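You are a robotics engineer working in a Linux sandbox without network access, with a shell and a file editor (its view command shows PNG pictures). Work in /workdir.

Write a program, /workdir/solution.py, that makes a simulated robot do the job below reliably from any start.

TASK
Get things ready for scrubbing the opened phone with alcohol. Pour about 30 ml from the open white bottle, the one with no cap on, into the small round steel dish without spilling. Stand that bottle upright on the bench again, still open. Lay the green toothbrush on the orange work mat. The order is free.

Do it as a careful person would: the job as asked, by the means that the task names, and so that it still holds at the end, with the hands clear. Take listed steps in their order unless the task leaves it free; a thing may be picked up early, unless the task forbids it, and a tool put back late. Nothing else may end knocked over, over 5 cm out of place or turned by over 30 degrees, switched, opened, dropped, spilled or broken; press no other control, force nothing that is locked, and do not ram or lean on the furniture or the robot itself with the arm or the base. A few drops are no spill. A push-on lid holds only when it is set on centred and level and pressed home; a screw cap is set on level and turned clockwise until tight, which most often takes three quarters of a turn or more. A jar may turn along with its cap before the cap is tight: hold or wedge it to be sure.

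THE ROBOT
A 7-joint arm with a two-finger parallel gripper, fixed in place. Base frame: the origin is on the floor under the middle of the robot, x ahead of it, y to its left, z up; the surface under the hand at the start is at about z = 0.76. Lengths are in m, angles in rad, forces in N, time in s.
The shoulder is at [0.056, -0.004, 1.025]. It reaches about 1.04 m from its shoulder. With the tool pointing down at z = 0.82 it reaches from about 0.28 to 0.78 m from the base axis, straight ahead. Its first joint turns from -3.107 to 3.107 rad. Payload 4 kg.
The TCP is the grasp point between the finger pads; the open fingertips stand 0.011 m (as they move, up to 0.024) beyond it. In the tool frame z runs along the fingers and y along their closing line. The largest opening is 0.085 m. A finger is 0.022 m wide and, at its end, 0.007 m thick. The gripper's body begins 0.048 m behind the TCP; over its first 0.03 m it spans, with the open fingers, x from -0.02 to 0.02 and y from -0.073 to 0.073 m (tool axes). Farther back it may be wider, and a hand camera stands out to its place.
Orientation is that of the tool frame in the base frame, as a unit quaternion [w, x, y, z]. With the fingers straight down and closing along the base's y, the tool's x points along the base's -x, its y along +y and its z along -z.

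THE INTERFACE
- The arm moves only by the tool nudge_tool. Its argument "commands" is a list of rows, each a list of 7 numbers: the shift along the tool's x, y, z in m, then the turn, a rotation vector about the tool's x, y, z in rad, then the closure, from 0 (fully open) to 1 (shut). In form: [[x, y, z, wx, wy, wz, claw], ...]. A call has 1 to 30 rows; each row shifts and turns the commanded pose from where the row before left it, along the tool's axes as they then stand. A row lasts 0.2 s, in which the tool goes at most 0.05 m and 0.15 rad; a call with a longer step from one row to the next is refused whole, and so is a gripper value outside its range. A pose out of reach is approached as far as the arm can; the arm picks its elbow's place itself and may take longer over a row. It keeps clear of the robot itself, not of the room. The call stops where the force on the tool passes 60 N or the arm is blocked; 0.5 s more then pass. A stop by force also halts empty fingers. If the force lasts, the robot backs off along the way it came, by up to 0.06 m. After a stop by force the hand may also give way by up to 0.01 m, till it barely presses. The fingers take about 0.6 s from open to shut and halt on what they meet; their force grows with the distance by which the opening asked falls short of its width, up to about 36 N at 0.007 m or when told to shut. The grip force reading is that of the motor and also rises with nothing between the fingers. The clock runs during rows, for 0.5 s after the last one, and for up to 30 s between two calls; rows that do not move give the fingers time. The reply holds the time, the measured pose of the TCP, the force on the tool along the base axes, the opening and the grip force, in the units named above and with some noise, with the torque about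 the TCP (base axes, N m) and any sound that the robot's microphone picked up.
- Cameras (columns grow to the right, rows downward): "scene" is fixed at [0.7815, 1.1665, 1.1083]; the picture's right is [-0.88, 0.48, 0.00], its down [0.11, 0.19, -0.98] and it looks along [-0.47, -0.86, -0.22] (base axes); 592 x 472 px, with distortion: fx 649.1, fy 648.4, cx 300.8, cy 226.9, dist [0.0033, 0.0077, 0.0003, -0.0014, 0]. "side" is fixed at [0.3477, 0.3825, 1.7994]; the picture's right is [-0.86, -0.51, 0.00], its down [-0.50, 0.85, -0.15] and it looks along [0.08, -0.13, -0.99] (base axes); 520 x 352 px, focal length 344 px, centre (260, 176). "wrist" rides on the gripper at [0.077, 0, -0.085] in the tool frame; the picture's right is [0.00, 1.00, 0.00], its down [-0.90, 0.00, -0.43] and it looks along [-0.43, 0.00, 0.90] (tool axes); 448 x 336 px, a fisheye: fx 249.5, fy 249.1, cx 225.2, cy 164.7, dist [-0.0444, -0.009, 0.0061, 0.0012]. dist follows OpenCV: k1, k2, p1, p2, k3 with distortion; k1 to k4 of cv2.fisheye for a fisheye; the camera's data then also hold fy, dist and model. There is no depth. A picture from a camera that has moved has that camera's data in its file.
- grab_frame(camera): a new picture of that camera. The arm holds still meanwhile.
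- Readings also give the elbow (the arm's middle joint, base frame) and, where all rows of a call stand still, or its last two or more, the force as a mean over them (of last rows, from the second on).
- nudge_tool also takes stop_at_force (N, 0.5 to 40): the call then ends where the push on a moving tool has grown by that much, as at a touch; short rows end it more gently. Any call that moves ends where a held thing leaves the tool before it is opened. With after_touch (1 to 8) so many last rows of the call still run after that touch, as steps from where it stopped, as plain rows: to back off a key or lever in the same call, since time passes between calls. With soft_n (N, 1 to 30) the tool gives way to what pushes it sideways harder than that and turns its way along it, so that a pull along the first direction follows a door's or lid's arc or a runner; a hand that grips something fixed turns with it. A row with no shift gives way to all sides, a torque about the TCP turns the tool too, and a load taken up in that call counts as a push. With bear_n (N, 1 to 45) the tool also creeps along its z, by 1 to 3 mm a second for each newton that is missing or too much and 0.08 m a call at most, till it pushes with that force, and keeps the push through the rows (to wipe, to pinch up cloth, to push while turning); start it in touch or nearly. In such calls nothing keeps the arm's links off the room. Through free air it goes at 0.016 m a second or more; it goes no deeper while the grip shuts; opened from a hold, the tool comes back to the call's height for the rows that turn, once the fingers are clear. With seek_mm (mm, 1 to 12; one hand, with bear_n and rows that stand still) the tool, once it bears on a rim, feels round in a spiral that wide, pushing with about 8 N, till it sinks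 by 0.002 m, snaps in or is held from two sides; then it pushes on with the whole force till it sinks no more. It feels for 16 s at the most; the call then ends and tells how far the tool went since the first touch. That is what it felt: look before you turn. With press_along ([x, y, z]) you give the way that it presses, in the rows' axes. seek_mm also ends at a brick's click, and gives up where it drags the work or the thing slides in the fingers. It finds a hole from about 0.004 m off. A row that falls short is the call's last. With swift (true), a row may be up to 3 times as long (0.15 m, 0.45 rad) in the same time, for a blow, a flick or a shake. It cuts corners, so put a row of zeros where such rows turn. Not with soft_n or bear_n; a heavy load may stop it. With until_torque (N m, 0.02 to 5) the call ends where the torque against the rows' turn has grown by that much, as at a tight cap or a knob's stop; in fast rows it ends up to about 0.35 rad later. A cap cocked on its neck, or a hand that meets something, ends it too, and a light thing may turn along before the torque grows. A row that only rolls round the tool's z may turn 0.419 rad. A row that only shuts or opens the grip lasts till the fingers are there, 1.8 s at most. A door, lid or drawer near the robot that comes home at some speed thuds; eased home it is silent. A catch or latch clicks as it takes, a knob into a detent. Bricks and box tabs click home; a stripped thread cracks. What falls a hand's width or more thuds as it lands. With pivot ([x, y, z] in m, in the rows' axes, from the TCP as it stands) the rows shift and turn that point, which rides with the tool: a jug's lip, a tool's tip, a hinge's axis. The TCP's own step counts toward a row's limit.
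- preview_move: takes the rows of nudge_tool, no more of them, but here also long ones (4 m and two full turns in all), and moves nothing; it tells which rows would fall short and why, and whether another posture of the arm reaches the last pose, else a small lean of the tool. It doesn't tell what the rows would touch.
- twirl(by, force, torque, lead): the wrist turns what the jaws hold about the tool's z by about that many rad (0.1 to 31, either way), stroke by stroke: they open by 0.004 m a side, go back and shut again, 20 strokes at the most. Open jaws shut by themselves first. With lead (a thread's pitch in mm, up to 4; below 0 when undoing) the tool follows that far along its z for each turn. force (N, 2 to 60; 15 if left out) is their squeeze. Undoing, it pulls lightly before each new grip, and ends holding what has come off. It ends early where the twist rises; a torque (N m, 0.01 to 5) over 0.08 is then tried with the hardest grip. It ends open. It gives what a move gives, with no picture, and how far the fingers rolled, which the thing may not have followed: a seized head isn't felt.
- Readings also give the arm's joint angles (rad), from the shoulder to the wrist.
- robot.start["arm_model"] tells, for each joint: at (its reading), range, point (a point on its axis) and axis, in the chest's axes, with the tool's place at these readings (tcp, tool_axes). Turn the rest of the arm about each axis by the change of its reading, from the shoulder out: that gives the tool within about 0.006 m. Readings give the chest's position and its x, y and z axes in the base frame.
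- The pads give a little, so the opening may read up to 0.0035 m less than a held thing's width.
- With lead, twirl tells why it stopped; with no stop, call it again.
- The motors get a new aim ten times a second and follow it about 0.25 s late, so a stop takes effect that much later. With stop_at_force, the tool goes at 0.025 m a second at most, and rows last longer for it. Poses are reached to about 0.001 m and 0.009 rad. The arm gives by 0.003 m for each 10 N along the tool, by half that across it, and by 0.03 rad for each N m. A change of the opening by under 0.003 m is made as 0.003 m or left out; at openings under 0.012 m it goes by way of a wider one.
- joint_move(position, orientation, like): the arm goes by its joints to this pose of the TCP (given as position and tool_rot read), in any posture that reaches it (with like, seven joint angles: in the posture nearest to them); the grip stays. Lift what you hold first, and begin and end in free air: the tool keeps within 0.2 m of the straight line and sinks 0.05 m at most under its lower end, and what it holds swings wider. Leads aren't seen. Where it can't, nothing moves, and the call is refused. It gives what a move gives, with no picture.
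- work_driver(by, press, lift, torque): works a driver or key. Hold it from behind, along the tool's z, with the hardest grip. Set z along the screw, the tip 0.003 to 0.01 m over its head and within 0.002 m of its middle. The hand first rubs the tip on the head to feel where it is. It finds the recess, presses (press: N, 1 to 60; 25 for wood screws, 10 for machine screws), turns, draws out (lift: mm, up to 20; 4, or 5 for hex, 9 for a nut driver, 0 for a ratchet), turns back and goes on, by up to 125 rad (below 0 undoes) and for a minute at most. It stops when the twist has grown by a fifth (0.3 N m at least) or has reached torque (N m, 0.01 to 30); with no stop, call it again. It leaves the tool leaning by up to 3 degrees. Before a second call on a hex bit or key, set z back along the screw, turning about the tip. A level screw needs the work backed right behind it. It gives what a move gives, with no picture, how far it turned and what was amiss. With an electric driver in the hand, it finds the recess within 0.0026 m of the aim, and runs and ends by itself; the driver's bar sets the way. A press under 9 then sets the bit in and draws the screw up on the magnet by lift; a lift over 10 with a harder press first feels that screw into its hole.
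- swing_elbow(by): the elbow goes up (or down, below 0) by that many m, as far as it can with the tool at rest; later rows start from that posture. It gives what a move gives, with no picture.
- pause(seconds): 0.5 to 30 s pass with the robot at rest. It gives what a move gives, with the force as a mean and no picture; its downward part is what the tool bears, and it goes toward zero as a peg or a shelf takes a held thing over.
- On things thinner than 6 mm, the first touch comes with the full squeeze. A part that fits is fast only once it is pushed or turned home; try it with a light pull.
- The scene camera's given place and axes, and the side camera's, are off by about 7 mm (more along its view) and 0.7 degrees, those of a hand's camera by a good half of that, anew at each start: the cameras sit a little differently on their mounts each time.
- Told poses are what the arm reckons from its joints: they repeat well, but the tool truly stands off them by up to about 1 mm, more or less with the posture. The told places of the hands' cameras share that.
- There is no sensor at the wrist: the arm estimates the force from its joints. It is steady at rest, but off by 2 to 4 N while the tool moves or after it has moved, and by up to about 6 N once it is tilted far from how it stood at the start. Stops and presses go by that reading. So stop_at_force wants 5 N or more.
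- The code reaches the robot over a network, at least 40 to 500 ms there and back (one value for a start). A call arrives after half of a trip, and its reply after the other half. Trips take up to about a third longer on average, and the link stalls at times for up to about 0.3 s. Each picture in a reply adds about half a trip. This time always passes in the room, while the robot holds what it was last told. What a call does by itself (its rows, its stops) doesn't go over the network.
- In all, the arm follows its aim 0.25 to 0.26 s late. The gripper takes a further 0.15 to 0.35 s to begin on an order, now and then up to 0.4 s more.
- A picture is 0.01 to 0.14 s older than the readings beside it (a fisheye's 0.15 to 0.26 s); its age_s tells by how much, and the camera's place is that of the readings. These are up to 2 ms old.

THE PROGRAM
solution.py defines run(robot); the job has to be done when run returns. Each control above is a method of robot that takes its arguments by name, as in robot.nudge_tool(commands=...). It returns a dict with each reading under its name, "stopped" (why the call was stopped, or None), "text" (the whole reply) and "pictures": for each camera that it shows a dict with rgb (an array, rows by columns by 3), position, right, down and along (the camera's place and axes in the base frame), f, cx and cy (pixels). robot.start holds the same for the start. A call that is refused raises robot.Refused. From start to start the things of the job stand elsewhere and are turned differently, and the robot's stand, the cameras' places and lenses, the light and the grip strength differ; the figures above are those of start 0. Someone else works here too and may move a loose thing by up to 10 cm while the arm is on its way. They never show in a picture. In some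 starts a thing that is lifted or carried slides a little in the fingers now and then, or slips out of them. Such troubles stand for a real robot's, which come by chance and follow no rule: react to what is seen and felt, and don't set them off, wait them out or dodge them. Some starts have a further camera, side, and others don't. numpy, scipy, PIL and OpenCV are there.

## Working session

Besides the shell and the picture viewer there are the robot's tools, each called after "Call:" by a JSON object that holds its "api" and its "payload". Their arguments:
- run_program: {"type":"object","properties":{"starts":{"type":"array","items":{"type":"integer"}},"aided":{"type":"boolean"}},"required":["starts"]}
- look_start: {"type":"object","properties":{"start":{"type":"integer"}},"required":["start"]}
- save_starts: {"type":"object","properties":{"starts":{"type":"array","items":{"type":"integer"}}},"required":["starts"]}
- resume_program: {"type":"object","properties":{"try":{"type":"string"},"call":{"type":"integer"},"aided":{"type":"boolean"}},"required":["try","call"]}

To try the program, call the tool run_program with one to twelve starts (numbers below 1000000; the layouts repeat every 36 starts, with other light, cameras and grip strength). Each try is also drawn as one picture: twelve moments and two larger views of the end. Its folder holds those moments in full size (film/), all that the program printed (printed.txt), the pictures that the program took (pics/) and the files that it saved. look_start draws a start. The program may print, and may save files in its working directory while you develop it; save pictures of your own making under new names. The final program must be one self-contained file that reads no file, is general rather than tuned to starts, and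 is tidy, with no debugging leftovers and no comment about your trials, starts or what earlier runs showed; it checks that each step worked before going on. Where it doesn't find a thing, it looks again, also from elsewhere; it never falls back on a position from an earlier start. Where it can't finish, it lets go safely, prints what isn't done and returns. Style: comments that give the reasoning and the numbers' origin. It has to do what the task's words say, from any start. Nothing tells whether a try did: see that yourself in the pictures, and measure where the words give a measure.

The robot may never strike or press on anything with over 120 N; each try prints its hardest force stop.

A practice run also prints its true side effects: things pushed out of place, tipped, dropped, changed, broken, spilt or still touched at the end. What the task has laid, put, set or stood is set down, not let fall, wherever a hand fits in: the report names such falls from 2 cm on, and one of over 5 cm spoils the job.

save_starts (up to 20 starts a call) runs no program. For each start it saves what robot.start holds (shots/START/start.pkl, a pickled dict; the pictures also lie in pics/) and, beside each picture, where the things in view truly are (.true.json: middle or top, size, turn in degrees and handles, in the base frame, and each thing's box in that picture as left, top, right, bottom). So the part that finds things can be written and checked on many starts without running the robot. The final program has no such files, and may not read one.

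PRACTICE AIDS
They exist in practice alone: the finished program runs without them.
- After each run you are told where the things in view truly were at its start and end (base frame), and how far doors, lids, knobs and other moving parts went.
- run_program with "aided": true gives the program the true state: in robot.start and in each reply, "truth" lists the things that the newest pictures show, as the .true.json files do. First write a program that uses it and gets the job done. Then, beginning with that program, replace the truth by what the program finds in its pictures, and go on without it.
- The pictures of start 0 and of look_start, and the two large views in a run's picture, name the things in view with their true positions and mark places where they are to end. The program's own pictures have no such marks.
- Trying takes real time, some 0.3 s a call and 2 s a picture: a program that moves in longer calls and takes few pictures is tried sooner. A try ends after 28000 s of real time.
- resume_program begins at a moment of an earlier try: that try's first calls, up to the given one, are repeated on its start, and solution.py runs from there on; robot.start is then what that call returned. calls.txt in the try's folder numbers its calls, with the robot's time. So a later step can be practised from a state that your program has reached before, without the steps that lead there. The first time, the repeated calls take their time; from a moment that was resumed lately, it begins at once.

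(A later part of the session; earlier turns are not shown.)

```bash
cd /workdir; cat src/22_round.py src/24_stereo.py src/30_arm.py
```

```text
# ---------------------------------------------------------------- the bottle and the dish

def ring_mean(weights, grid, inner, outer, sector=None):
    """At each cell, the mean weight between two radii round it, all round or in one twelfth of the circle."""
    reach = int(outer / grid.step) + 1
    y, x = np.mgrid[-reach:reach + 1, -reach:reach + 1] * grid.step
    kernel = (np.hypot(x, y) >= inner) & (np.hypot(x, y) <= outer)
    if sector is not None:
        kernel &= np.floor(np.arctan2(y, x) * 6 / np.pi) % 12 == sector
    return cv2.filter2D(weights, -1, kernel / kernel.sum(), borderType=cv2.BORDER_CONSTANT)


def peak(scores, grid, z):
    _, best, _, spot = cv2.minMaxLoc(scores)
    return grid.place(*spot, z), best


def greyness(rgb):
    """1 where a pixel has no colour, falling to 0 on the way to the wood's (0.53 in the sum of the tints)
    and as fast toward any other colour."""
    red, yellow, _ = tints(rgb)
    return np.clip((0.42 - np.maximum(np.abs(red + yellow), 2 * np.abs(red - yellow))) / 0.14, 0, 1)


def paleness(rgb):
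    """Log of a pixel's weakest channel over the usual one in the picture's upper half, which is wood:
    about 0.6 for white things, 0 to 0.7 for the dish's floor, under -0.5 for black things."""
    weakest = np.log(cv2.GaussianBlur(rgb.min(2).astype(np.float32), (0, 0), 0.7) + 8)
    return weakest - np.median(weakest[:len(weakest) // 2])


def whiteness(rgb):
    return np.clip(paleness(rgb) / 0.4, 0, 1)


def find_dish(views, grid):
    """Centre of the dish's rim, or None: a grey disc of its size that ends all round, is not black
    like a phone or the jar's lid, nor white at its edge like the tray and the bottles."""
    z, edge = BENCH_Z + DISH_HEIGHT, DISH_RADIUS + 0.001
    grey = evidence(views, grid, z, greyness)
    lit = evidence(views, grid, z, lambda rgb: np.clip(paleness(rgb) / 0.3 + 1.3, 0, 1))
    white = evidence(views, grid, z, lambda rgb: np.clip(paleness(rgb) / 0.3 - 1, 0, 1))
    steps = np.sort([ring_mean(grey, grid, edge - 0.006, edge, k) - ring_mean(grey, grid, edge, edge + 0.006, k)
                     for k in range(12)], 0)
    # The two poorest sectors are forgiven, for a neighbour or a finger in the way, and the best four ignored.
    scores = steps[2:8].mean(0) * ring_mean(grey * lit, grid, 0, 0.02) * (1 - ring_mean(white, grid, edge - 0.008, edge))
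    rough, score = peak(scores, grid, z)
    near = np.linalg.norm(grid.points(z) - rough, axis=-1) < 0.008
    return peak(steps.mean(0) * near, grid, z)[0] if score > 0.3 else None


def find_bottle(views, grid):
    """Centre of the open bottle's mouth, or None: an upright white body with a dark, colourless hole
    on top. The capped bottle is blue there."""
    top = BENCH_Z + BOTTLE_HEIGHT
    body = np.min([ring_mean(evidence(views, grid, BENCH_Z + h, whiteness), grid, 0.012, 0.022)
                   for h in (0.04, 0.06, SHOULDER_HEIGHT)], 0)
    white = evidence(views, grid, top, whiteness)
    hole = evidence(views, grid, top, lambda rgb: (1 - whiteness(rgb)) * (tints(rgb)[0] > -0.3))
    scores = body * ring_mean(hole, grid, 0, 0.009) * ring_mean(white, grid, 0.011, NECK_RADIUS + 0.001)
    centre, score = peak(scores, grid, top)
    return centre if score > 0.42 else None


def spokes(axis, count):
    """Unit vectors round an axis."""
    first = unit(np.cross(axis, np.eye(3)[np.argmin(np.abs(axis))]))
    angles = np.arange(count)[:, None] * 2 * np.pi / count
    return np.cos(angles) * first + np.sin(angles) * np.cross(axis, first)


def fit_dish(view, guess):
    """Centre of the dish's rim in the view from the tilted hand, if it is within 12 mm of the guess; else None."""
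    grid = Grid(guess, (0.025, 0.025), 0.001)
    centres, out, grey = grid.points(guess[2])[:, :, None], spokes(UP, 48), greyness(view.rgb)
    inside, outside = (view.project(centres + (DISH_RADIUS + more) * out) for more in (-0.0015, 0.0025))
    # With the fingers shut on the bottle, the picture is free down to 68 % of its height at both sides.
    seen = view.shows(inside, 0.68) & view.shows(outside, 0.68)
    steps = ((pick(grey, inside) - pick(grey, outside)) * seen).sum(-1) / np.maximum(seen.sum(-1), len(out) / 2)
    centre, score = peak(cv2.GaussianBlur(steps, (0, 0), 1), grid, guess[2])
    DEBUG('dishfit', score, centre - guess)
    return centre if score > 0.4 else None


def fit_mouth(view, guess, axis, across, along):
    """Centre of the bottle's rim in a close view, sought within `across` of the guess's axis and `along`
    up and down it; None if no rim is there. The rim's known size gives its distance."""
    grey = cv2.GaussianBlur(view.rgb.astype(np.float32).mean(2), (0, 0), 0.7)
    light = np.log(grey + 8)
    out = spokes(axis, 32)
    middle = NECK_RADIUS - WALL / 2

    def score(centres, blur):
        soft = cv2.GaussianBlur(light, (0, 0), blur)
        inside, rim, outside = (view.sample(centres[:, None] + r * out, soft)[0]
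                                for r in (middle - 0.002, middle, middle + 0.002))
        # The rim is brighter than the inside all round; behind it there may be something as white.
        return (np.tanh((rim - inside) / 0.15) + 0.5 * np.tanh((rim - outside) / 0.15)).mean(1)

    # The search runs along the line of sight in long steps, since distance only changes the rim's size.
    sight = (guess - view.at) / ((guess - view.at) @ axis)
    best = guess
    for span, rise, step, blur in ((across, along, 0.001, 1.2), (0.0012, 0.004, 0.0003, 0.5)):
        side = np.arange(-span, span + 1e-6, step)
        a, b, c = (m.reshape(-1, 1) for m in np.meshgrid(side, side, np.arange(-rise, rise + 1e-6, 4 * step)))
        centres = best + a * out[0] + b * out[8] + c * (axis if step == 0.001 else sight)
        centres = centres[(view.at - centres) @ axis > 0.012]
        scores = score(centres, blur)
        best = centres[scores.argmax()]
    if scores.max() < 0.6:
        return None

    out = spokes(axis, 72)
    offsets = np.linspace(-0.0007, 0.0007, 29)
    for _ in range(2):
        pixels, radii, weights = [], [], []
        for radius, sign in ((NECK_RADIUS - WALL, 1), (NECK_RADIUS, -1)):
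            profiles = view.sample(best + (radius + offsets)[:, None] * out[:, None], grey)[0]
            slopes = sign * ndimage.gaussian_filter1d(profiles, 2, axis=1, order=1, mode="nearest")
            peaks = slopes.argmax(1)
            pixels.append(view.project(best + (radius + offsets[peaks])[:, None] * out))
            radii.append(np.full(len(out), radius))
            weights.append(np.clip(slopes.max(1) / np.median(grey) / 0.005, 0, 1))
        rays, radii, weights = view.rays(np.concatenate(pixels)), np.concatenate(radii), np.concatenate(weights)

        def misses(centre):
            hits = view.at + rays * (((centre - view.at) @ axis) / (rays @ axis))[:, None]
            return weights * (np.linalg.norm(hits - centre, axis=1) - radii)

        best = least_squares(misses, best, loss="cauchy", f_scale=0.00015, x_scale=0.001).x
    return best


def liquid_level(view, mouth):
    """Height of the liquid over the standing bottle's foot, or None. Seen through the neck, the far inner
    wall is dark above the liquid's edge and about half as bright again below it."""
    heights = np.arange(0.004, SHOULDER_HEIGHT, 0.00025)
    away = unit(flat(mouth - view.at))
    angles = np.linspace(-0.7, 0.7, 71)[:, None]
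    arc = (BOTTLE_RADIUS - WALL) * (np.cos(angles) * away + np.sin(angles) * np.cross(UP, away))
    points = mouth + arc + (heights - BOTTLE_HEIGHT)[:, None, None] * UP
    seen = np.ones(points.shape[:2], bool)
    for z in (mouth[2], mouth[2] - NECK_LENGTH):
        crossing = view.at + (points - view.at) * ((z - view.at[2]) / (points[..., 2:] - view.at[2]))
        # A margin of 1.2 mm keeps the white neck's blur out.
        seen &= np.linalg.norm((crossing - mouth)[..., :2], axis=-1) < NECK_RADIUS - WALL - 0.0012
    wall = np.where(seen, view.sample(points, view.rgb.astype(np.float32).mean(2))[0], np.nan)
    # The fall in brightness over 3 mm of height; the median over the arc ignores drops on the wall.
    falls = wall[:-12] - wall[12:]
    rows = np.isfinite(falls).sum(1) >= 15
    if not rows.any():
        return None
    fall = np.zeros(len(falls))
    fall[rows] = np.nanmedian(falls[rows], axis=1) / np.nanmedian(wall)
    fall = ndimage.gaussian_filter1d(fall, 3)
    return heights[fall.argmax() + 6] if fall.max() > 0.08 else None


def millilitres(level):
    return 1e6 * np.pi * (BOTTLE_RADIUS - WALL) ** 2 * (level - WALL)
# ---------------------------------------------------------------- what stands in the way

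def raised_points(view, others):
    """Points of whatever stands on the bench, by stereo: for each pixel the height at which the
    other views agree best with it, kept where they agree well and clearly better than on the bench."""
    def window(image):
        return cv2.blur(image, (7, 7))

    def light(v):
        return np.log(cv2.GaussianBlur(v.rgb.astype(np.float32).mean(2), (0, 0), 0.8) + 8)

    pixels = np.stack(np.indices(view.rgb.shape[:2])[::-1], -1).astype(float)
    rays = view.rays(pixels)
    rays /= -np.minimum(rays[..., 2:], -0.2)
    own = light(view)
    mean = window(own)
    # The floor under the variances, (1 % of the brightness) squared, keeps blank patches from matching.
    spread = window(own * own) - mean * mean + 1e-4
    heights = BENCH_Z + np.arange(0, 0.17, 0.005)
    match = np.zeros((len(heights), *own.shape), np.float32)
    for other in others:
        image = light(other)
        for layer, z in zip(match, heights):
            seen, valid = other.sample(view.at + rays * (view.at[2] - z), image)
            seen_mean = window(seen)
            layer += valid * (window(own * seen) - mean * seen_mean) / len(others) \
                / np.sqrt(spread * (window(seen * seen) - seen_mean * seen_mean + 1e-4))
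    best = match.argmax(0)
    good = view.shows(pixels) & (match.max(0) > 0.85) & (match.max(0) > match[:2].max(0) + 0.1)
    good &= (best > 1) & (best < len(heights) - 1)
    # A true surface gives patches of like heights; chance matches are specks.
    good &= np.abs(best - cv2.medianBlur((best * good).astype(np.uint8), 5)) <= 1
    return (view.at + rays * (view.at[2] - heights[best])[..., None])[good]


def tops_of(points):
    """The stereo's points as the tops of obstacles."""
    # Surfaces give 30 to 50 points within 7 mm of each other. Over 0.135 m there is only the microscope's lamp.
    dense = cKDTree(points).query_ball_point(points, 0.007, return_length=True) >= 20
    points = points[dense & (points[:, 2] < BENCH_Z + 0.135)]
    # Thin parts on top, like the flux bottle's needle (0.135 m on a body seen to 0.093 m), are missed.
    return np.c_[points[:, :2], BENCH_Z + 1.45 * (points[:, 2] - BENCH_Z)]
# ---------------------------------------------------------------- the arm

OPEN = 0.085


def hand_axes(heading, pitch):
    """Tool axes with the fingers pointing `pitch` below level toward `heading`, closing sideways,
    the camera on top. Takes arrays too."""
    heading, pitch = np.broadcast_arrays(heading, pitch)
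    level = np.stack([np.cos(heading), np.sin(heading), 0 * heading], -1)
    c, s = np.cos(pitch)[..., None], np.sin(pitch)[..., None]
    x, z = s * level + c * UP, c * level - s * UP
    return np.stack([x, np.cross(z, x), z], -1)


def stack(poses):
    return np.array([place for place, _ in poses]), np.array([axes for _, axes in poses])


def raised(pose, height):
    return pose[0] + height * UP, pose[1]


def between(start, end, count):
    """`count` poses (place, axes) on the straight way from one pose to another, the last one included."""
    spin = Rot.from_matrix(end[1] @ np.swapaxes(start[1], -1, -2)).as_rotvec()
    return [(start[0] + (end[0] - start[0]) * k, turn(spin * k) @ start[1]) for k in np.arange(1, count + 1) / count]


class Chain:
    """The arm's kinematics from its told model, for many postures (n by 7) at once."""

    def __init__(self, start):
        model = start["arm_model"]
        chest, origin = np.array(start["chest axes"]).T, np.array(start["chest position"])
        self.told = np.array(model["at"])
        self.low, self.high = np.array(model["range"]).T
        self.points = np.array(model["point"]) @ chest.T + origin
        self.axes = unit(np.array(model["axis"]) @ chest.T)
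        self.tcp = chest @ model["tcp"] + origin
        self.tool = Rot.from_matrix(chest @ np.array(model["tool_axes"]).T).as_matrix()

    def forward(self, q):
        """The TCP, the tool's axes, and each joint's point and axis."""
        rot, shift = np.tile(np.eye(3), (len(q), 1, 1)), np.zeros((len(q), 3))
        points, axes = [], []
        for point, axis, angle in zip(self.points, self.axes, (q - self.told).T):
            points.append(rot @ point + shift)
            axes.append(rot @ axis)
            rot = rot @ turn(np.outer(angle, axis))
            shift = points[-1] - rot @ point
        return rot @ self.tcp + shift, rot @ self.tool, np.stack(points, 1), np.stack(axes, 1)

    def follow(self, q, place, axes, rounds, swivel=None):
        """Postures that reach the poses with the least joint motion, as nudge_tool's do, and what they
        miss by (m; a radian counts as the 0.3 m from wrist to TCP). `swivel` pins the third joint."""
        for _ in range(rounds + 1):
            tcp, tool, points, spins = self.forward(q)
            miss = np.c_[place - tcp, 0.3 * Rot.from_matrix(axes @ tool.transpose(0, 2, 1)).as_rotvec()]
            jacobian = np.concatenate([np.cross(spins, tcp[:, None] - points), 0.3 * spins], 2)
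            if swivel is not None:
                jacobian[:, 2] = 0
            gram = jacobian.transpose(0, 2, 1) @ jacobian + 1e-4 * np.eye(6)
            step = (jacobian @ np.linalg.solve(gram, miss[..., None]))[..., 0]
            step /= np.maximum(1, np.abs(step).max(1, keepdims=True) / 0.4)
            q = np.clip(q + step, self.low, self.high)
        return q, np.linalg.norm(miss, axis=1)

    def posture(self, place, axes, swivel):
        """Elbow-up postures for the poses with the third joint at `swivel` and the wrist not turned over."""
        tcp, tool, points, _ = self.forward(self.told[None])
        shoulder, elbow, wrist = points[0, 1::2]
        upper, fore = np.linalg.norm(elbow - shoulder), np.linalg.norm(wrist - elbow)
        to_wrist = place - np.linalg.norm(tcp - wrist) * axes[:, :, 2] - shoulder
        span = np.linalg.norm(to_wrist, axis=1)
        bend = np.arccos(np.clip((span ** 2 - upper ** 2 - fore ** 2) / (2 * upper * fore), -1, 1))
        lean = np.arccos(to_wrist[:, 2] / span) - np.arctan2(fore * np.sin(bend), upper + fore * np.cos(bend))
        # The first guess is the arm in the upright plane through its wrist; it is then swivelled in steps.
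        q = np.zeros((len(place), 7))
        q[:, 0], q[:, 1], q[:, 3] = np.arctan2(to_wrist[:, 1], to_wrist[:, 0]), lean, bend
        q[:, 5] = np.arccos(axes[:, 2, 2]) - lean - bend
        for part in (0, 0.25, 0.5, 0.75, 1):
            q[:, 2] = part * np.asarray(swivel)
            q, miss = self.follow(q, place, axes, 8, swivel)
        over = np.abs(q[:, 4]) > np.pi / 2 + 0.3
        q[over, 4:] = (q[over, 4:] * [1, -1, 1] + [2 * np.pi, np.pi, 2 * np.pi]) % (2 * np.pi) - np.pi
        return q, miss


class Trouble(Exception):
    """A step that can't be done or didn't work."""


class Arm:
    """The robot's controls in terms of poses (place, axes) in the base frame."""

    def __init__(self, robot):
        self.robot = robot
        self.chain = Chain(robot.start)
        self.reading = robot.start
        self.claw = 0.0
        self.mount = np.zeros(6)

    @property
    def pose(self):
        w, x, y, z = self.reading["tool_rot"]
        return np.array(self.reading["position"]), Rot.from_quat([x, y, z, w]).as_matrix()

    @property
    def joints(self):
        return np.array(self.reading["joint angles"])

    @property
    def gap(self):
        return self.reading["finger_gap"]

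    def call(self, control, **arguments):
        try:
            self.reading = getattr(self.robot, control)(**arguments)
        except self.robot.Refused as refusal:
            raise Trouble(f"{control} was refused: {refusal}") from refusal

    def run_rows(self, poses, **options):
        """One row for each pose. Returns why the arm stopped early, or None."""
        place, axes = self.pose
        rows = []
        for to_place, to_axes in poses:
            rows.append([*(axes.T @ (to_place - place)).tolist(),
                         *Rot.from_matrix(axes.T @ to_axes).as_rotvec().tolist(), self.claw])
            place, axes = to_place, to_axes
        for first in range(0, len(rows), 30):
            self.call("nudge_tool", commands=rows[first:first + 30], **options)
            if self.reading["stopped"]:
                return self.reading["stopped"]
        return None

    def way(self, poses, step):
        """Poses from the present one through the given ones, `step` m and 4 * `step` rad apart at most."""
        rows, start = [], self.pose
        for end in poses:
            angle = Rot.from_matrix(start[1].T @ end[1]).magnitude()
            rows += between(start, end, int(max(np.linalg.norm(end[0] - start[0]), angle / 4) / step) + 1)
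            start = end
        return rows

    def move(self, *poses, step=0.03, **options):
        """Through the poses on straight lines, and check that the last one was reached."""
        self.check_arrival(poses[-1], self.run_rows(self.way(poses, step), **options))

    def check_arrival(self, pose, stopped):
        place, axes = self.pose
        # nudge_tool doesn't report a joint's limit; it just falls short.
        if stopped or np.linalg.norm(place - pose[0]) > 0.008 or Rot.from_matrix(axes.T @ pose[1]).magnitude() > 0.05:
            raise Trouble(f"the hand didn't get to {pose[0].round(3)} ({stopped or 'it fell short'})")

    def swing(self, pose, posture):
        """By the joints to a pose, in that posture."""
        x, y, z, w = Rot.from_matrix(pose[1]).as_quat().tolist()
        self.call("joint_move", position=pose[0].tolist(), orientation=[w, x, y, z], like=posture.tolist())
        self.check_arrival(pose, self.reading["stopped"])

    def grip(self, gap):
        """Open or shut to that gap; 0 is the firmest grip."""
        if self.claw != 1 - gap / OPEN:
            self.claw = 1 - gap / OPEN
            self.call("nudge_tool", commands=[[0, 0, 0, 0, 0, 0, self.claw]])

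    def wait(self, seconds):
        self.call("pause", seconds=seconds)

    def look(self):
        """The hand camera's view. Its pictures are up to 0.26 s old, so the arm first comes to rest."""
        self.wait(0.5)
        return View(self.robot.grab_frame(camera="wrist")["pictures"]["wrist"], self.mount)
```

```bash
cd /workdir; cat src/40_room.py src/50_bottle.py src/55_brush.py
```

```text
# ---------------------------------------------------------------- keeping clear

# The microscope is fixed over the mat's left side and is too dark and smooth for the stereo above.
# These boxes are its outline, measured from close up: ranges of right and ahead in the mat's frame, and of z.
MICROSCOPE = np.array([
    [(-0.19, -0.088), (-0.125, 0.035), (1.025, 1.155)],   # head
    [(-0.19, -0.085), (-0.188, -0.1), (1.07, 1.17)],      # eyepieces
    [(-0.1, -0.06), (-0.092, -0.055), (1.03, 1.065)],     # zoom knob
    [(-0.19, -0.092), (-0.055, 0.04), (0.875, 1.03)],     # tube
    [(-0.19, -0.088), (0.04, 0.152), (0.925, 1.035)],     # focus block
    [(-0.13, -0.05), (-0.02, 0.085), (0.922, 0.938)],     # lamp's plate
    [(-0.13, -0.075), (0.085, 0.12), (0.922, 0.938)],     # its bracket
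    [(-0.09, -0.047), (0.033, 0.072), (0.888, 0.925)],    # lamp
    [(-0.6, -0.19), (-0.2, 0.2), (BENCH_Z, 1.3)],         # stand, boom and leads
])
# Boxes, spheres and stereo each overstate sizes by some millimetres, so a score a little below 0 still passes.
LEAST_SCORE = -0.008


def hand_spheres(gap):
    """Spheres (x, y, z, radius in the tool frame) that cover the hand at that opening. The fingers follow
    the gripper's told sizes; the rest is sized from the scene camera's pictures."""
    g = gap / 2
    pairs = [(g + 0.005, 0.008, 0.013), (g + 0.01, -0.018, 0.016), (0.034 + 0.55 * g, -0.048, 0.02), (0.03 + 0.5 * g, -0.072, 0.024)]
    return np.array([(0, side * y, z, r) for y, z, r in pairs for side in (-1, 1)]
                    + [(0, 0, z, 0.046) for z in (-0.095, -0.14, -0.19, -0.24)]
                    + [(0.085, 0, -0.098, 0.024), (-0.05, 0, -0.11, 0.03)]
                    + [(0.055, y, -0.16, 0.026) for y in (-0.03, 0, 0.03)])


class Room:
    """What the arm has to keep clear of: the microscope, and columns under the given points."""

    def __init__(self, mat, tops):
        self.mat = mat
        heights = np.arange(BENCH_Z + 0.01, BENCH_Z + 0.25, 0.008)
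        columns = [np.c_[tops[tops[:, 2] > z, :2], np.full((tops[:, 2] > z).sum(), z)] for z in heights]
        self.things = cKDTree(np.unique(np.round(np.concatenate([tops, *columns]) / 0.004), axis=0) * 0.004)

    def distance(self, points):
        return np.minimum(microscope_distance(self.mat, points), self.things.query(points, distance_upper_bound=0.13)[0])


def microscope_distance(mat, points):
    local = mat.local(points)[..., None, :]
    return np.linalg.norm(local - np.clip(local, MICROSCOPE[..., 0], MICROSCOPE[..., 1]), axis=-1).min(-1)


def clearance(chain, room, q, spheres):
    """For each posture, the least gap (m) left by the arm's links and by spheres that ride with the tool."""
    tcp, tool, points, _ = chain.forward(q)
    centres = tcp[:, None] + spheres[:, :3] @ tool.transpose(0, 2, 1)
    shoulder, elbow, wrist = (points[:, None, k] for k in (1, 3, 5))
    links = np.concatenate([elbow + (end - elbow) * np.linspace(0, 1, 6)[:, None] for end in (shoulder, wrist)], 1)
    # The links are 0.055 m thick round their axes. As the elbow's way is only foreseen, not commanded,
    # they get 0.01 m more, and what room they have beyond that counts half.
    spare = room.distance(links).min(1) - 0.065
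    return np.min([(room.distance(centres) - spheres[:, 3]).min(1), spare, spare / 2], 0)


def rate(chain, room, q, routes, bodies):
    """A score for each route (a list of poses) when followed by nudge_tool from its posture in q; `bodies` gives
    the spheres of hand and load at each pose. The score is the least gap, of which more than 0.03 m earns
    nothing, less a little for joints that come near their limits or travel far."""
    gap, margin, travel = np.full(len(q), 0.03), np.full(len(q), np.inf), np.zeros(len(q))
    for k, body in enumerate(bodies):
        last = q
        q, miss = chain.follow(q, *stack([route[k] for route in routes]), 4)
        step = np.abs(q - last).max(1)
        # A joint that leaps between neighbouring poses marks a singular posture, where the arm would lag.
        gap = np.where((miss < 0.002) & (step < 0.8), np.minimum(gap, clearance(chain, room, q, body)), -1.0)
        margin = np.minimum(margin, np.minimum(q - chain.low, chain.high - q).min(1))
        travel += step
    return gap - 0.1 * np.maximum(0, 0.35 - margin) - 0.001 * travel


def rank(chain, room, choices, route, bodies):
    """(score, choice, posture to begin in) for each choice, the best first; route(choice) gives its poses."""
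    # The elbow on top, or swung to the right, away from the microscope.
    swivels = [0.0, -0.5, -1.0]
    routes = [poses for choice in choices for poses in [route(choice)] * len(swivels)]
    q, _ = chain.posture(*stack([poses[0] for poses in routes]), np.tile(swivels, len(choices)))
    scores = rate(chain, room, q, routes, bodies).reshape(len(choices), -1)
    q = q.reshape(len(choices), -1, 7)
    return [(scores[k].max(), choices[k], q[k, scores[k].argmax()]) for k in np.argsort(-scores.max(1))]
# ---------------------------------------------------------------- poses with the bottle

# The hand camera looks down the neck onto the liquid's edge when the tool, pitched so, is at these heights on the bottle's axis.
PEEK_PITCH, PEEK_HEIGHTS = np.radians(35), (0.068, 0.08, 0.06)
# 9 mm to spare on each side of the bottle, and slimmer between its neighbours than fully open.
BOTTLE_OPENING = 0.072
# The bottle's foot passes over the dish's rim, and is not high enough to come to much harm if it slips.
CARRY_HEIGHT = 0.035
# With flat fingers the tipped bottle lies on the lower pad, so its weight hardly pulls it out of the grip.
# At this pitch the lower knuckle still stays 0.02 m over the bench.
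POUR_PITCH = np.radians(20)


class Hold:
    """A side grip on the bottle's straight part: the fingers' pitch, and the TCP's height over the foot.
    `up` and `mouth` are the bottle's axis and the centre of its rim in the tool frame."""

    def __init__(self, pitch, height):
        self.pitch, self.height = pitch, height
        self.up = np.array([np.cos(pitch), 0, -np.sin(pitch)])
        self.mouth = (BOTTLE_HEIGHT - height) * self.up
        self.spheres = np.array([(*((h - height) * self.up), r)
                                 for h, r in ((0.02, 0.03), (0.045, 0.029), (0.07, 0.029), (0.104, 0.017))])


# The first keeps the hand 0.03 m over the bench and its clutter. The flatter one, with 0.017 m, takes less
# room when pouring beside the microscope.
HOLDS = (Hold(np.radians(30), 0.048), Hold(np.radians(20), 0.056))


def peek_pose(bottle, heading, height=PEEK_HEIGHTS[0]):
    return flat(bottle) + (BENCH_Z + height) * UP, hand_axes(heading, PEEK_PITCH)


def way_in(bottle, heading):
    """The poses before the peek: high enough to come to by the joints, then with the fingertips 2 cm short of the bottle."""
    place, axes = peek_pose(bottle, heading)
    near = place - 0.07 * axes[:, 2], axes
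    return [raised(near, 0.11), near]


def grasp_pose(bottle, heading, hold):
    return flat(bottle) + (BENCH_Z + hold.height) * UP, hand_axes(heading, hold.pitch)


def pour_pose(dish, hold, way, mouth, tilt):
    """The pose that tilts the bottle by `tilt` toward the dish. The tilt comes from a roll about the fingers, so
    that the arm barely moves; `way` is the fingers' heading and the side to roll to (1 is right)."""
    heading, side = way
    pitch = hold.pitch + (POUR_PITCH - hold.pitch) * min(1, tilt / np.radians(60))
    # The bottle's axis is hold.up; its upward part after pitch and roll has to be cos(tilt).
    roll = np.arccos(np.clip((np.cos(tilt) - np.sin(hold.pitch) * np.sin(pitch)) / (np.cos(hold.pitch) * np.cos(pitch)), -1, 1))
    axes = hand_axes(heading, pitch) @ turn([0, 0, side * roll])
    toward = unit(flat(axes @ hold.up)) if tilt > 0.01 else side * axes[:, 1]
    # The lip starts beside the dish and is over it from 25 degrees on. It ends 5 mm short of the centre, as
    # the stream arcs forward, and 30 mm over the rim, which the bottle's belly then clears by 16 mm.
    short = 0.005 + 0.045 * (1 - np.sin(tilt))
    height = max(CARRY_HEIGHT + BOTTLE_HEIGHT * np.cos(tilt) + (BOTTLE_RADIUS - NECK_RADIUS) * np.sin(tilt), DISH_HEIGHT + 0.03)
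    lip = flat(dish) - short * toward + (BENCH_Z + height) * UP
    return lip - NECK_RADIUS * (toward * np.cos(tilt) - UP * np.sin(tilt)) - axes @ mouth, axes


def plan_pour(chain, room, bottle, dish, hold):
    """(score, (heading of the grasp, way of the pour), posture to begin in). Grasps and pours are ranked
    apart first, and the best of each are then tried together with the carry between them."""
    def fetch(heading):
        high, near = way_in(bottle, heading)
        grasp = grasp_pose(bottle, heading, hold)
        return [high, *between(high, near, 2), *between(near, peek_pose(bottle, heading), 2), grasp, raised(grasp, CARRY_HEIGHT)]

    def tip(way):
        return [pour_pose(dish, hold, way, hold.mouth, tilt) for tilt in np.radians([0, 16, 32, 48, 64, 79, 94])]

    empty, holding = hand_spheres(BOTTLE_OPENING), np.r_[hand_spheres(2 * BOTTLE_RADIUS), hold.spheres]
    fetching, carrying, tipping = [empty] * 6 + [holding], [holding] * 7, [holding] * 7
    headings = list(room.mat.heading + np.radians(np.arange(-60, 136, 5)))
    ways = list(itertools.product(headings, (-1, 1)))
    fetches = {heading: fetch(heading) for _, heading, _ in rank(chain, room, headings, fetch, fetching)[:16]}
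    tips = {way: tip(way) for _, way, _ in rank(chain, room, ways, tip, tipping)[:16]}

    def whole(choice):
        before, after = fetches[choice[0]], tips[choice[1]]
        return before + between(before[-1], after[0], len(carrying) + 1)[:-1] + after

    return rank(chain, room, list(itertools.product(fetches, tips)), whole, fetching + carrying + tipping)[0]


def pour_angle(keep):
    """The tilt at which the brisk pour leaves `keep` ml in the bottle. Measured by the liquid's level:
    80 ml stay at 87 degrees and 50.5 ml at 93, in a straight line between."""
    return np.clip(89 - (keep - 65.5) / 4.87, 78, 98)
# ---------------------------------------------------------------- poses with the brush

# Shut fingertips stand 0.024 m beyond the TCP; they are to stay 2 mm over the surface.
TIP_REACH = 0.026
# From this far over the grasp the hand camera sees the whole brush.
HOVER = 0.16
# Over the tin (0.013 m) and the phone's parts, and no higher, should it slip.
BRUSH_LIFT = 0.018
# 0.01 m to spare on each side of the handle.
BRUSH_OPENING = 0.032


def brush_poses(mat, brush, strip, grip):
    """The poses that take the brush and that lay it on the strip, with the fingers straight down. `grip` is
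    the end over which the camera stands (1 or -1), and how far from the middle toward it the handle is taken."""
    end, offset = grip
    first = end * brush[1]
    # The brush is turned the shorter way, and let go 1 mm over the mat.
    places = ((brush[0], first, MAT_Z if mat.bears(brush[0] + offset * first) else BENCH_Z),
              (strip[0], strip[1] * np.copysign(1, strip[1] @ first), MAT_Z + 0.001))
    return [(middle + offset * along + (z + TIP_REACH) * UP, hand_axes(np.arctan2(along[1], along[0]), np.pi / 2))
            for middle, along, z in places]


def plan_brush(chain, room, views, brush, strip):
    """(score, grip, posture to begin in): where the hand has room and the fingertips come down on bare bench or mat."""
    def route(grip):
        take, leave = brush_poses(room.mat, brush, strip, grip)
        return [raised(take, HOVER), raised(take, HOVER / 2), take, raised(take, BRUSH_LIFT),
                *between(raised(take, BRUSH_LIFT), raised(leave, BRUSH_LIFT), 6), leave, raised(leave, HOVER / 2), raised(leave, HOVER)]

    grid = Grid(brush[0], (0.2, 0.2), 0.002)
    bare = np.abs(evidence(views, grid, MAT_Z, orangeness))
    # The fingertips are 0.022 m wide and 0.007 m thick.
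    tips = np.array(list(itertools.product((-0.011, 0, 0.011), (-0.024, -0.016, 0.016, 0.024), [0])))

    def merit(plan):
        place, axes = brush_poses(room.mat, brush, strip, plan[1])[0]
        return plan[0] + 0.03 * pick(bare, grid.cell(place + tips @ axes.T)).mean() - 0.3 * abs(plan[1][1])

    hand, plans = hand_spheres(BRUSH_OPENING), []
    for offset in (0, -0.02, 0.02, -0.04, 0.04):
        # The brush counts by its middle line, since the stereo draws its neighbours too wide.
        held = np.r_[hand, [(x - offset, 0, TIP_REACH - BRUSH_OUTLINE, 0) for x in np.linspace(-0.5, 0.5, 11) * BRUSH_LENGTH]]
        plans += rank(chain, room, [(1, offset), (-1, offset)], route, [hand] * 3 + [held] * 7 + [hand] * 3)
    return max([plan for plan in plans if plan[0] >= LEAST_SCORE] or plans, key=merit)
```

```bash
cd /workdir; cat src/60_job.py rec.py; cat dev.py
```

```text
# ---------------------------------------------------------------- the job

# Places to look from, in the mat's frame: right, ahead, z, and the fingers' heading and pitch in degrees. All are
# over 0.2 m from the microscope and above all else. Between them they see each spot within reach from two sides.
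HOME = (0.17, -0.08, 1.05, 0, 65)
STATIONS = [(0.32, 0.02, 1.0, -15, 55), (0.22, 0.12, 1.0, 55, 50), (0.11, 0.02, 1.0, 15, 60)]
OTHER_STATIONS = [(0.36, 0.1, 1.0, 25, 50), (0.16, 0.08, 1.0, 5, 45), (0.14, -0.04, 1.0, 30, 50)]
TRIES = 5
# From this height on the hand is over all that stands on the bench.
FREE_Z = 0.978


class Job:
    def __init__(self, robot):
        self.robot = robot
        self.arm = Arm(robot)
        self.mat = self.room = self.views = self.tops = self.grid = None
        self.calibrated = False
        self.first_ml = None
        self.poured = 0.0
        self.last_tilt = None

    # ------------------------------------------------ finding the way about

    def get_bearings(self):
        """Find the mat, and with it the microscope, and take the hand away from there."""
        pics = self.robot.start["pictures"]
        views = [View(pics["scene"]), View(pics["wrist"])]
        self.mat = find_mat(views)
        for _ in range(2):
            if self.mat is None:
                # Straight up is the one way known to be free, and it widens the hand camera's view.
                self.arm.move(raised(self.arm.pose, 0.06))
                views = [View(self.robot.grab_frame(camera="scene")["pictures"]["scene"]), self.arm.look()]
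                self.mat = find_mat(views)
        if self.mat is None:
            raise Trouble("the orange mat isn't to be seen")
        self.room = Room(self.mat, np.zeros((0, 3)))
        place, axes = self.arm.pose
        right = self.mat.local(place)[0]
        if right < 0.15:
            # Beside the microscope the hand mustn't turn, as its camera stands out. It first goes straight to the right.
            self.arm.move((place + max(0, 0.05 - right) * self.mat.right - 0.02 * self.mat.ahead, axes),
                          (self.mat.place(0.17, -0.1, max(place[2], 1.06)), axes))

    def station(self, right, ahead, z, heading, pitch):
        pose = self.mat.place(right, ahead, z), hand_axes(self.mat.heading + np.radians(heading), np.radians(pitch))
        return pose, self.arm.chain.posture(*stack([pose]), 0.0)[0][0]

    def travel(self, pose, posture):
        """By the joints to a pose: directly, or by way of home where that leaves more room."""
        def gap(*postures):
            q = np.concatenate([np.linspace(a, b, 12) for a, b in itertools.pairwise(postures)])
            return min(0.03, clearance(self.arm.chain, self.room, q, hand_spheres(OPEN)).min())

        home = self.station(*HOME)
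        if gap(self.arm.joints, home[1], posture) > gap(self.arm.joints, posture) + 0.002:
            self.arm.swing(*home)
        self.arm.swing(pose, posture)

    def survey(self, stations):
        """Look over the bench. From each station there are three views 35 mm apart, for the stereo."""
        arm = self.arm
        arm.grip(OPEN)
        self.travel(*self.station(*HOME))
        groups = [[arm.look().pic]]
        for station in stations:
            (place, axes), posture = self.station(*station)
            self.travel((place, axes), posture)
            groups.append([arm.look().pic])
            for side in (axes[:, 1], axes[:, 0]):
                arm.move((place + 0.035 * side, axes))
                groups[-1].append(arm.look().pic)
        pics = [group[0] for group in groups]
        if not self.calibrated:
            mount, misfit = calibrate(pics, Grid(self.mat.place(0.18, 0.13, 0), (0.62, 0.56), 0.00125, self.mat.right))
            # A good fit leaves about 1 mm.
            if misfit > 0.002:
                raise Trouble("the hand camera's views don't agree")
            arm.mount, self.calibrated = mount, True
        self.views = [View(pic, arm.mount) for pic in pics]
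        self.mat = find_mat(self.views) or self.mat
        self.grid = Grid(self.mat.place(0.17, 0.12, 0), (0.76, 0.66), 0.002, self.mat.right)
        triplets = [[View(pic, arm.mount) for pic in group] for group in groups[1:]]
        points = np.concatenate([raised_points(first, others) for first, *others in triplets])
        # The microscope overhangs the bench, so its own points mustn't become columns.
        self.tops = tops_of(points[microscope_distance(self.mat, points) > 0.035])
        self.room = Room(self.mat, self.tops)

    def attempt(self, step):
        """Run a step till it works; after each failure look over the bench anew, from other places in turn."""
        for count in range(TRIES):
            try:
                if count or self.views is None:
                    self.survey(OTHER_STATIONS if count in (2, 4) else STATIONS)
                step()
                return True
            except Trouble as trouble:
                print(f"Looking again: {trouble}.")
        return False

    # ------------------------------------------------ the pour

    def pour(self):
        arm = self.arm
        bottle, dish = find_bottle(self.views, self.grid), find_dish(self.views, self.grid)
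        if bottle is None or dish is None:
            raise Trouble(f"the {'open bottle' if bottle is None else 'dish'} isn't to be seen")
        # The stereo draws things up to 0.01 m too wide. The dish's place is known to 3 mm and needs less
        # margin than the stereo's findings, so its rim is entered 0.01 m low.
        others = self.tops[(np.linalg.norm(flat(self.tops - bottle), axis=1) > BOTTLE_RADIUS + 0.015)
                           & (np.linalg.norm(flat(self.tops - dish), axis=1) > DISH_RADIUS + 0.012)]
        room = Room(self.mat, np.concatenate([others, dish - 0.01 * UP + DISH_RADIUS * spokes(UP, 24)]))
        plans = [plan_pour(arm.chain, room, bottle, dish, hold) for hold in HOLDS]
        # The flatter hold is only taken where room is short and it gives more.
        tight = plans[0][0] < min(0.012, plans[1][0] - 0.002)
        (score, (heading, way), posture), hold = plans[int(tight)], HOLDS[int(tight)]
        DEBUG('plan', score, np.degrees([heading - self.mat.heading, way[0] - self.mat.heading, hold.pitch]), way[1], posture)
        if score < LEAST_SCORE:
            raise Trouble("there is no room to pour")
        arm.grip(BOTTLE_OPENING)
        self.travel(way_in(bottle, heading)[0], posture)
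        # The bottle is looked at again at each stage, since it may have been moved meanwhile.
        bottle = self.standing_mouth(arm.look(), bottle)
        try:
            arm.move(way_in(bottle, heading)[1], step=0.02)
            bottle = self.standing_mouth(arm.look(), bottle)
            for _ in range(TRIES):
                bottle = self.gauge(bottle, heading)
                # A smaller shortfall is left: a thin top-up would creep down the neck.
                if self.poured > WANTED_ML - 4:
                    return
                bottle = self.pour_once(bottle, heading, dish, hold, way)
            raise Trouble("the dish still hasn't got enough")
        finally:
            place, axes = arm.pose
            back = place - 0.07 * axes[:, 2], axes
            arm.run_rows(arm.way([back, raised(back, max(0, FREE_Z - back[0][2]))], 0.02))

    def standing_mouth(self, view, guess):
        mouth = fit_mouth(view, flat(guess) + (BENCH_Z + BOTTLE_HEIGHT) * UP, UP, 0.008, 0.004)
        if mouth is None:
            raise Trouble("the bottle isn't standing where it was")
        return mouth

    def gauge(self, bottle, heading):
        """Look into the standing bottle and bring `poured` up to date. Returns the bottle's place."""
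        amounts = []
        for height in PEEK_HEIGHTS:
            self.arm.move(peek_pose(bottle, heading, height), step=0.012)
            view = self.arm.look()
            bottle = self.standing_mouth(view, bottle)
            level = liquid_level(view, bottle)
            DEBUG('level', bottle[2], level and millilitres(level))
            if level is None:
                continue
            # A glint could pass for the liquid's edge, but not at the same level from two heights.
            alike = [ml for ml in amounts if abs(ml - millilitres(level)) < 2.5]
            amounts.append(millilitres(level))
            if alike:
                now = (alike[0] + amounts[-1]) / 2
                if self.last_tilt is None:
                    self.first_ml = now
                self.poured = self.first_ml - now
                return bottle
        raise Trouble("the liquid's level isn't to be seen")

    def holds_bottle(self):
        return abs(self.arm.gap - 2 * BOTTLE_RADIUS) < 0.006

    def held_mouth(self, view, hold):
        """The centre of the held bottle's rim in the tool frame, or None."""
        place, axes = self.arm.pose
        # A bottle slides down, not up: the search covers 8 mm above to 32 mm below its proper place.
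        mouth = fit_mouth(view, place + axes @ (hold.mouth - 0.012 * hold.up), axes @ hold.up, 0.01, 0.02)
        DEBUG('held', None if mouth is None else 1000 * (axes.T @ (mouth - place) - hold.mouth), self.arm.gap)
        return None if mouth is None else axes.T @ (mouth - place)

    def pour_once(self, bottle, heading, dish, hold, way):
        """Take the bottle, pour, and stand it on the bench again. Returns its place."""
        arm = self.arm
        top = pour_angle(self.first_ml - WANTED_ML)
        if self.last_tilt is not None:
            # A top-up goes beyond the last tilt by as much as that fell short.
            top += self.last_tilt - pour_angle(self.first_ml - self.poured)
        grasp = grasp_pose(bottle, heading, hold)
        arm.move(grasp, step=0.012)
        trail = []

        def tilted(degrees):
            return [pour_pose(dish, hold, way, mouth, tilt) for tilt in np.radians(degrees)]

        def carry(*poses):
            """Move, and check that the bottle sits as it did: 2 mm at its mouth could be 1.7 degrees of tilt, or 8 ml."""
            trail.extend(poses)
            arm.move(*poses, step=0.015)
            view = arm.look()
            now = self.held_mouth(view, hold)
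            if now is None or np.linalg.norm(now - mouth) > 0.002:
                raise Slipped
            return view

        try:
            arm.grip(0)
            mouth = self.held_mouth(arm.look(), hold) if self.holds_bottle() else None
            if mouth is None or np.linalg.norm(mouth - hold.mouth) > 0.006:
                raise Trouble("the fingers didn't close on the bottle as they should")
            carry(raised(grasp, CARRY_HEIGHT))
            carry(*tilted([0]))
            # 20 degrees short of the top nothing flows yet, and the dish is in view beside the bottle.
            dish = fit_dish(carry(*tilted(np.linspace(0, top - 20, 18)[1:])), dish)
            if dish is None:
                raise Trouble("the dish isn't where it was")
            # A slow start or end lets the liquid creep down the neck and drip beside the dish. So the last 20
            # degrees take a second each way, with 2.4 s at the top, as when pour_angle was measured.
            self.last_tilt = top
            DEBUG('top', top)
            arm.run_rows(tilted(top - np.array([20, 20, 16, 12, 8, 4] + [0] * 13 + [4.5, 9, 13.5, 18])))
        except Slipped:
            print("The bottle has shifted in the fingers; it is set down and taken anew.")
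        finally:
            if trail and self.holds_bottle():
                bottle = self.put_back(trail, grasp, hold)
            arm.grip(BOTTLE_OPENING)
        return bottle

    def put_back(self, trail, grasp, hold):
        """Carry the bottle back along the trail and stand it where it was. Returns its place."""
        arm = self.arm
        arm.run_rows(arm.way(trail[::-1], 0.015))
        mouth = self.held_mouth(arm.look(), hold)
        # The foot may hang lower by as much as the mouth has shifted.
        hang = 0.03 if mouth is None else np.linalg.norm(mouth - hold.mouth)
        # Should something have been put in its place, the way by which the hand came is free.
        for back in (0, 0.08):
            pose = grasp[0] - back * unit(flat(grasp[1][:, 2])), grasp[1]
            arm.run_rows(arm.way([raised(grasp, CARRY_HEIGHT), raised(pose, CARRY_HEIGHT)], 0.01))
            # Down by touch, aimed 3 mm too low. 8 N is twice the force reading's wander.
            arm.run_rows(arm.way([raised(pose, -0.003)], 0.0015), stop_at_force=8)
            DEBUG('down', bool(arm.reading['stopped']), 1000 * (arm.pose[0] - pose[0]), arm.reading['contact_force'])
            if arm.pose[0][2] - pose[0][2] < hang + 0.008 or not self.holds_bottle():
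                break
        return pose[0]

    # ------------------------------------------------ the brush

    def lay_brush(self):
        arm = self.arm
        brush = find_brush(self.views, self.grid)
        if brush is None:
            raise Trouble("the toothbrush isn't to be seen")
        if lies_on_mat(self.views, self.mat, *brush):
            return
        strip = free_strip(self.views, self.mat)
        # The brush's own stereo points reach up to 0.025 m.
        room = Room(self.mat, self.tops[self.tops[:, 2] > BENCH_Z + 0.03])
        score, grip, posture = plan_brush(arm.chain, room, self.views, brush, strip)
        DEBUG('brush', score, grip, posture)
        if score < LEAST_SCORE:
            raise Trouble("there is no room to take the toothbrush")
        arm.grip(OPEN)
        self.travel(raised(brush_poses(self.mat, brush, strip, grip)[0], HOVER), posture)
        middle, along = self.brush_below(arm.look(), brush[0])
        along = along * np.sign(along @ brush[1])
        # The plan holds for small corrections only.
        if np.linalg.norm(middle - brush[0]) > 0.012 or along @ brush[1] < np.cos(0.15):
            raise Trouble("the toothbrush has been moved")
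        take, leave = brush_poses(self.mat, (middle, along), strip, grip)
        try:
            arm.move(raised(take, 0.03), step=0.02)
            view = arm.look()
            handle = flat(take[0]) + (BENCH_Z + BRUSH_OUTLINE) * UP + np.outer(np.linspace(-0.015, 0.03, 10), take[1][:, 0])
            if view.sample(handle, is_green(view.rgb).astype(np.float32))[0].mean() < 0.6:
                raise Trouble("the toothbrush isn't between the fingers")
            arm.grip(BRUSH_OPENING)
            arm.move(take, step=0.004, stop_at_force=10)
            arm.grip(0)
            for pose in (raised(take, BRUSH_LIFT), raised(leave, BRUSH_LIFT), leave):
                # The handle is 0.011 m wide in the fingers; empty, they close to under 0.002 m.
                if not 0.003 < arm.gap < 0.022:
                    raise Trouble("the toothbrush isn't in the fingers")
                arm.move(pose, step=0.01)
                DEBUG('gap', arm.gap)
        finally:
            arm.grip(BRUSH_OPENING)
            arm.run_rows(arm.way([raised(arm.pose, take[0][2] + HOVER - arm.pose[0][2])], 0.02))
            arm.grip(OPEN)
        view = arm.look()
        if not lies_on_mat([view], self.mat, *self.brush_below(view, strip[0])):
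            raise Trouble("the toothbrush isn't fully on the mat")

    @staticmethod
    def brush_below(view, place):
        brush = find_brush([view], Grid(place, (0.3, 0.3), 0.0015))
        if brush is None:
            raise Trouble("the toothbrush isn't under the hand")
        return brush


class Slipped(Exception):
    """The held thing has shifted in the fingers."""


WANTED_ML = 29.0


def run(robot):
    job = Job(robot)
    try:
        job.get_bearings()
    except Trouble as trouble:
        print(f"Not done: the pour and the toothbrush, since {trouble}.")
        return
    if job.attempt(job.pour):
        print(f"Poured {job.poured:.0f} ml into the dish; the bottle stands on the bench again.")
    else:
        print(f"Not done: the pour ({job.poured:.0f} ml measured so far).")
    if job.attempt(job.lay_brush):
        print("The toothbrush lies on the mat.")
    else:
        print("Not done: the toothbrush isn't on the mat.")

import pickle as _pk, time as _tm
class _Rec:
    def __init__(s,r): s._r=r; s.start=r.start; s.Refused=r.Refused; s.log=[('start',{},r.start)]
    def __getattr__(s,n):
        def call(**k):
            try: r=getattr(s._r,n)(**k)
            except s._r.Refused as e:
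                s.log.append((n,k,str(e))); raise
            s.log.append((n,k,r)); return r
        return call
_run=run
def run(robot):
    r=_Rec(robot)
    try: _run(r)
    finally: _pk.dump(r.log,open('log.pkl','wb'))
def DEBUG(*a):
    np.set_printoptions(precision=3,suppress=True,linewidth=200); open('debug.txt','a').write(' '.join(str(round(float(x),4) if isinstance(x,float) else x) for x in a)+'\n')
import glob,pickle,json,time,sys
for f in sorted(glob.glob('/workdir/src/*.py')): exec(compile(open(f).read(),f,'exec'))
np.set_printoptions(precision=4,suppress=True,linewidth=170)
def runlog(name):
    return pickle.load(open(glob.glob(f'/workdir/runs/{name}')[0]+'/log.pkl','rb'))
def truths(r): return {t['name']:t for t in r['truth']}
def bframe(T):
    a=np.radians(T['repair bench']['yaw']); o=np.array([*T['repair bench']['top'][:2],0])
    return o,np.array([np.cos(a),np.sin(a),0]),np.array([-np.sin(a),np.cos(a),0])
def tile(ims,cols,out='/workdir/v/a.png'):
    H=max(i.shape[0] for i in ims);W=max(i.shape[1] for i in ims)
    ims=[i if i.ndim==3 else np.dstack([i]*3) for i in ims]
    ims=[cv2.copyMakeBorder(np.clip(i,0,255).astype(np.uint8),0,H-i.shape[0],0,W-i.shape[1],0) for i in ims]
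    while len(ims)%cols: ims.append(np.zeros_like(ims[0]))
    cv2.imwrite(out,np.vstack([np.hstack(ims[i:i+cols]) for i in range(0,len(ims),cols)])[...,::-1])
S6=[1,2,3,6,8,13,15,17,22,26,28,38]
S9=[0,4,6,7,9,14,16,21,25,38]
def grabs(log): return [r for n,k,r in log if n=='grab_frame' and k['camera']=='wrist']
def wpics(log): return [r['pictures']['wrist'] for r in grabs(log)]
def alltruth(log):
    T={}
    for n,k,r in log:
        if isinstance(r,dict):
            for t in r.get('truth',[]): T.setdefault(t['name'],t)
    return T
def truemat(T):
    m=T['silicone work mat']; a=np.radians(m['yaw']); return Mat(np.array(m['centre']),np.array([np.cos(a),np.sin(a),0]))
def plot(curves,title='',size=(500,260),xt=10):
    im=np.full((size[1],size[0],3),255,np.uint8)
    X=np.concatenate([np.asarray(c[0],float) for c in curves]); Y=np.concatenate([np.ma.filled(np.ma.asarray(c[1],float),np.nan) for c in curves])
    x0,x1,y0,y1=np.nanmin(X),np.nanmax(X),np.nanmin(Y),np.nanmax(Y)
    fx=lambda x:(x-x0)/(x1-x0)*(size[0]-20)+10; fy=lambda y:size[1]-20-(y-y0)/(y1-y0+1e-9)*(size[1]-40)
    for t in np.arange(np.ceil(x0/xt)*xt,x1,xt):
        cv2.line(im,(int(fx(t)),0),(int(fx(t)),size[1]),(220,220,220)); cv2.putText(im,'%g'%t,(int(fx(t)),size[1]-4),0,.4,(0,0,0))
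    for c,col in zip(curves,itertools.cycle([(200,0,0),(0,150,0),(0,0,220),(200,120,0),(150,0,150),(0,150,150)])):
        y=np.ma.filled(np.ma.asarray(c[1],float),np.nan); ok=np.isfinite(y)
        if ok.any(): cv2.polylines(im,[np.c_[fx(np.asarray(c[0])[ok]),fy(y[ok])].astype(np.int32)],False,col,1,cv2.LINE_AA)
    cv2.putText(im,f'{title} [{y0:.3g},{y1:.3g}]',(10,14),0,.5,(0,0,0)); return im

def DEBUG(*a): print('#',*a)
def mount_of(log):
    P=wpics(log); mat=truemat(alltruth(log))
    return calibrate([P[i] for i in (0,1,4,7)],Grid(mat.place(.18,.13,0),(.62,.56),.00125,mat.right))[0]
```

```bash
cd /workdir; ls runs | tail -20; ls runs/016*46* ; for d in runs/016*; do echo $d; cat $d/debug.txt | grep -E "plan|level|top|brush|down"; done
```

```text
009_start4
009_start6
009_start7
009_start9
010_start0
011_start0
012_start0
013_start0
014_start0
014_start21
015_start15
015_start22
015_start26
015_start7
015_start8
016_start46
016_start48
016_start55
016_start59
016_start63
calls.txt
debug.txt
film
film.png
log.pkl
pics
printed.txt
solution.py
runs/016_start46
plan 0.021 [-5.  5. 30.] -1 [ 0.371  0.572 -0.5    1.897 -0.792 -0.371  0.898]
level 0.8754 82.3906
level 0.8756 81.8839
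top 91.5385
down False [-0.275  0.233  0.8  ] [0.1, 0.2, 2.7]
level 0.8755 55.0284
level 0.8755 55.0284
brush 0.0289 (1, 0) [ 0.314  0.748 -1.     1.443  0.636  1.297  0.032]
runs/016_start48
plan 0.0211 [-20.   5.  30.] -1 [-0.079  0.683 -1.     2.02  -1.001 -0.751  1.157]
level 0.8747 90.498
level 0.8748 89.4845
top 89.9258
down False [2.016 0.658 0.4  ] [1.6, -0.9, 3.0]
level 0.8749 62.1223
level 0.8747 62.1223
brush 0.029 (1, 0) [ 0.206  0.711 -1.     1.507  0.614  1.263 -0.047]
runs/016_start55
plan 0.0208 [-15. -10.  30.] -1 [ 0.484  0.732 -1.     1.936 -1.227 -1.104  1.08 ]
level 0.8734 103.1656
level 0.8734 103.1656
top 87.2206
down True [1.507 0.62  0.7  ] [-2.9, 0.8, 0.6]
level 0.8732 73.7766
level 0.8734 73.7766
brush 0.029 (1, 0) [ 0.307  0.71  -1.     1.507  0.613  1.263 -0.147]
runs/016_start59
plan 0.0203 [-15. -10.  30.] -1 [ 0.258  0.568 -0.5    1.905 -0.866 -0.413  0.928]
level 0.8749 85.9376
level 0.8749 85.4309
top 90.8102
down False [-0.704 -0.47   0.1  ] [0.1, 1.8, 3.0]
level 0.875 57.562
level 0.8749 56.5486
brush 0.029 (1, 0) [ 0.132  0.723 -1.     1.484  0.621  1.275 -0.055]
runs/016_start63
plan 0.0215 [ 5. 20. 30.] -1 [-0.453  0.637 -1.     2.096 -0.079 -0.193  0.722]
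level 0.8761 93.0315
level 0.8762 93.0315
top 89.3015
down True [ 0.243 -0.292  2.8  ] [2.1, 3.2, 2.4]
level 0.8759 63.6425
level 0.876 63.1358
brush 0.0289 (1, 0) [ 0.022  0.604 -1.     1.67   0.545  1.173  0.078]
```

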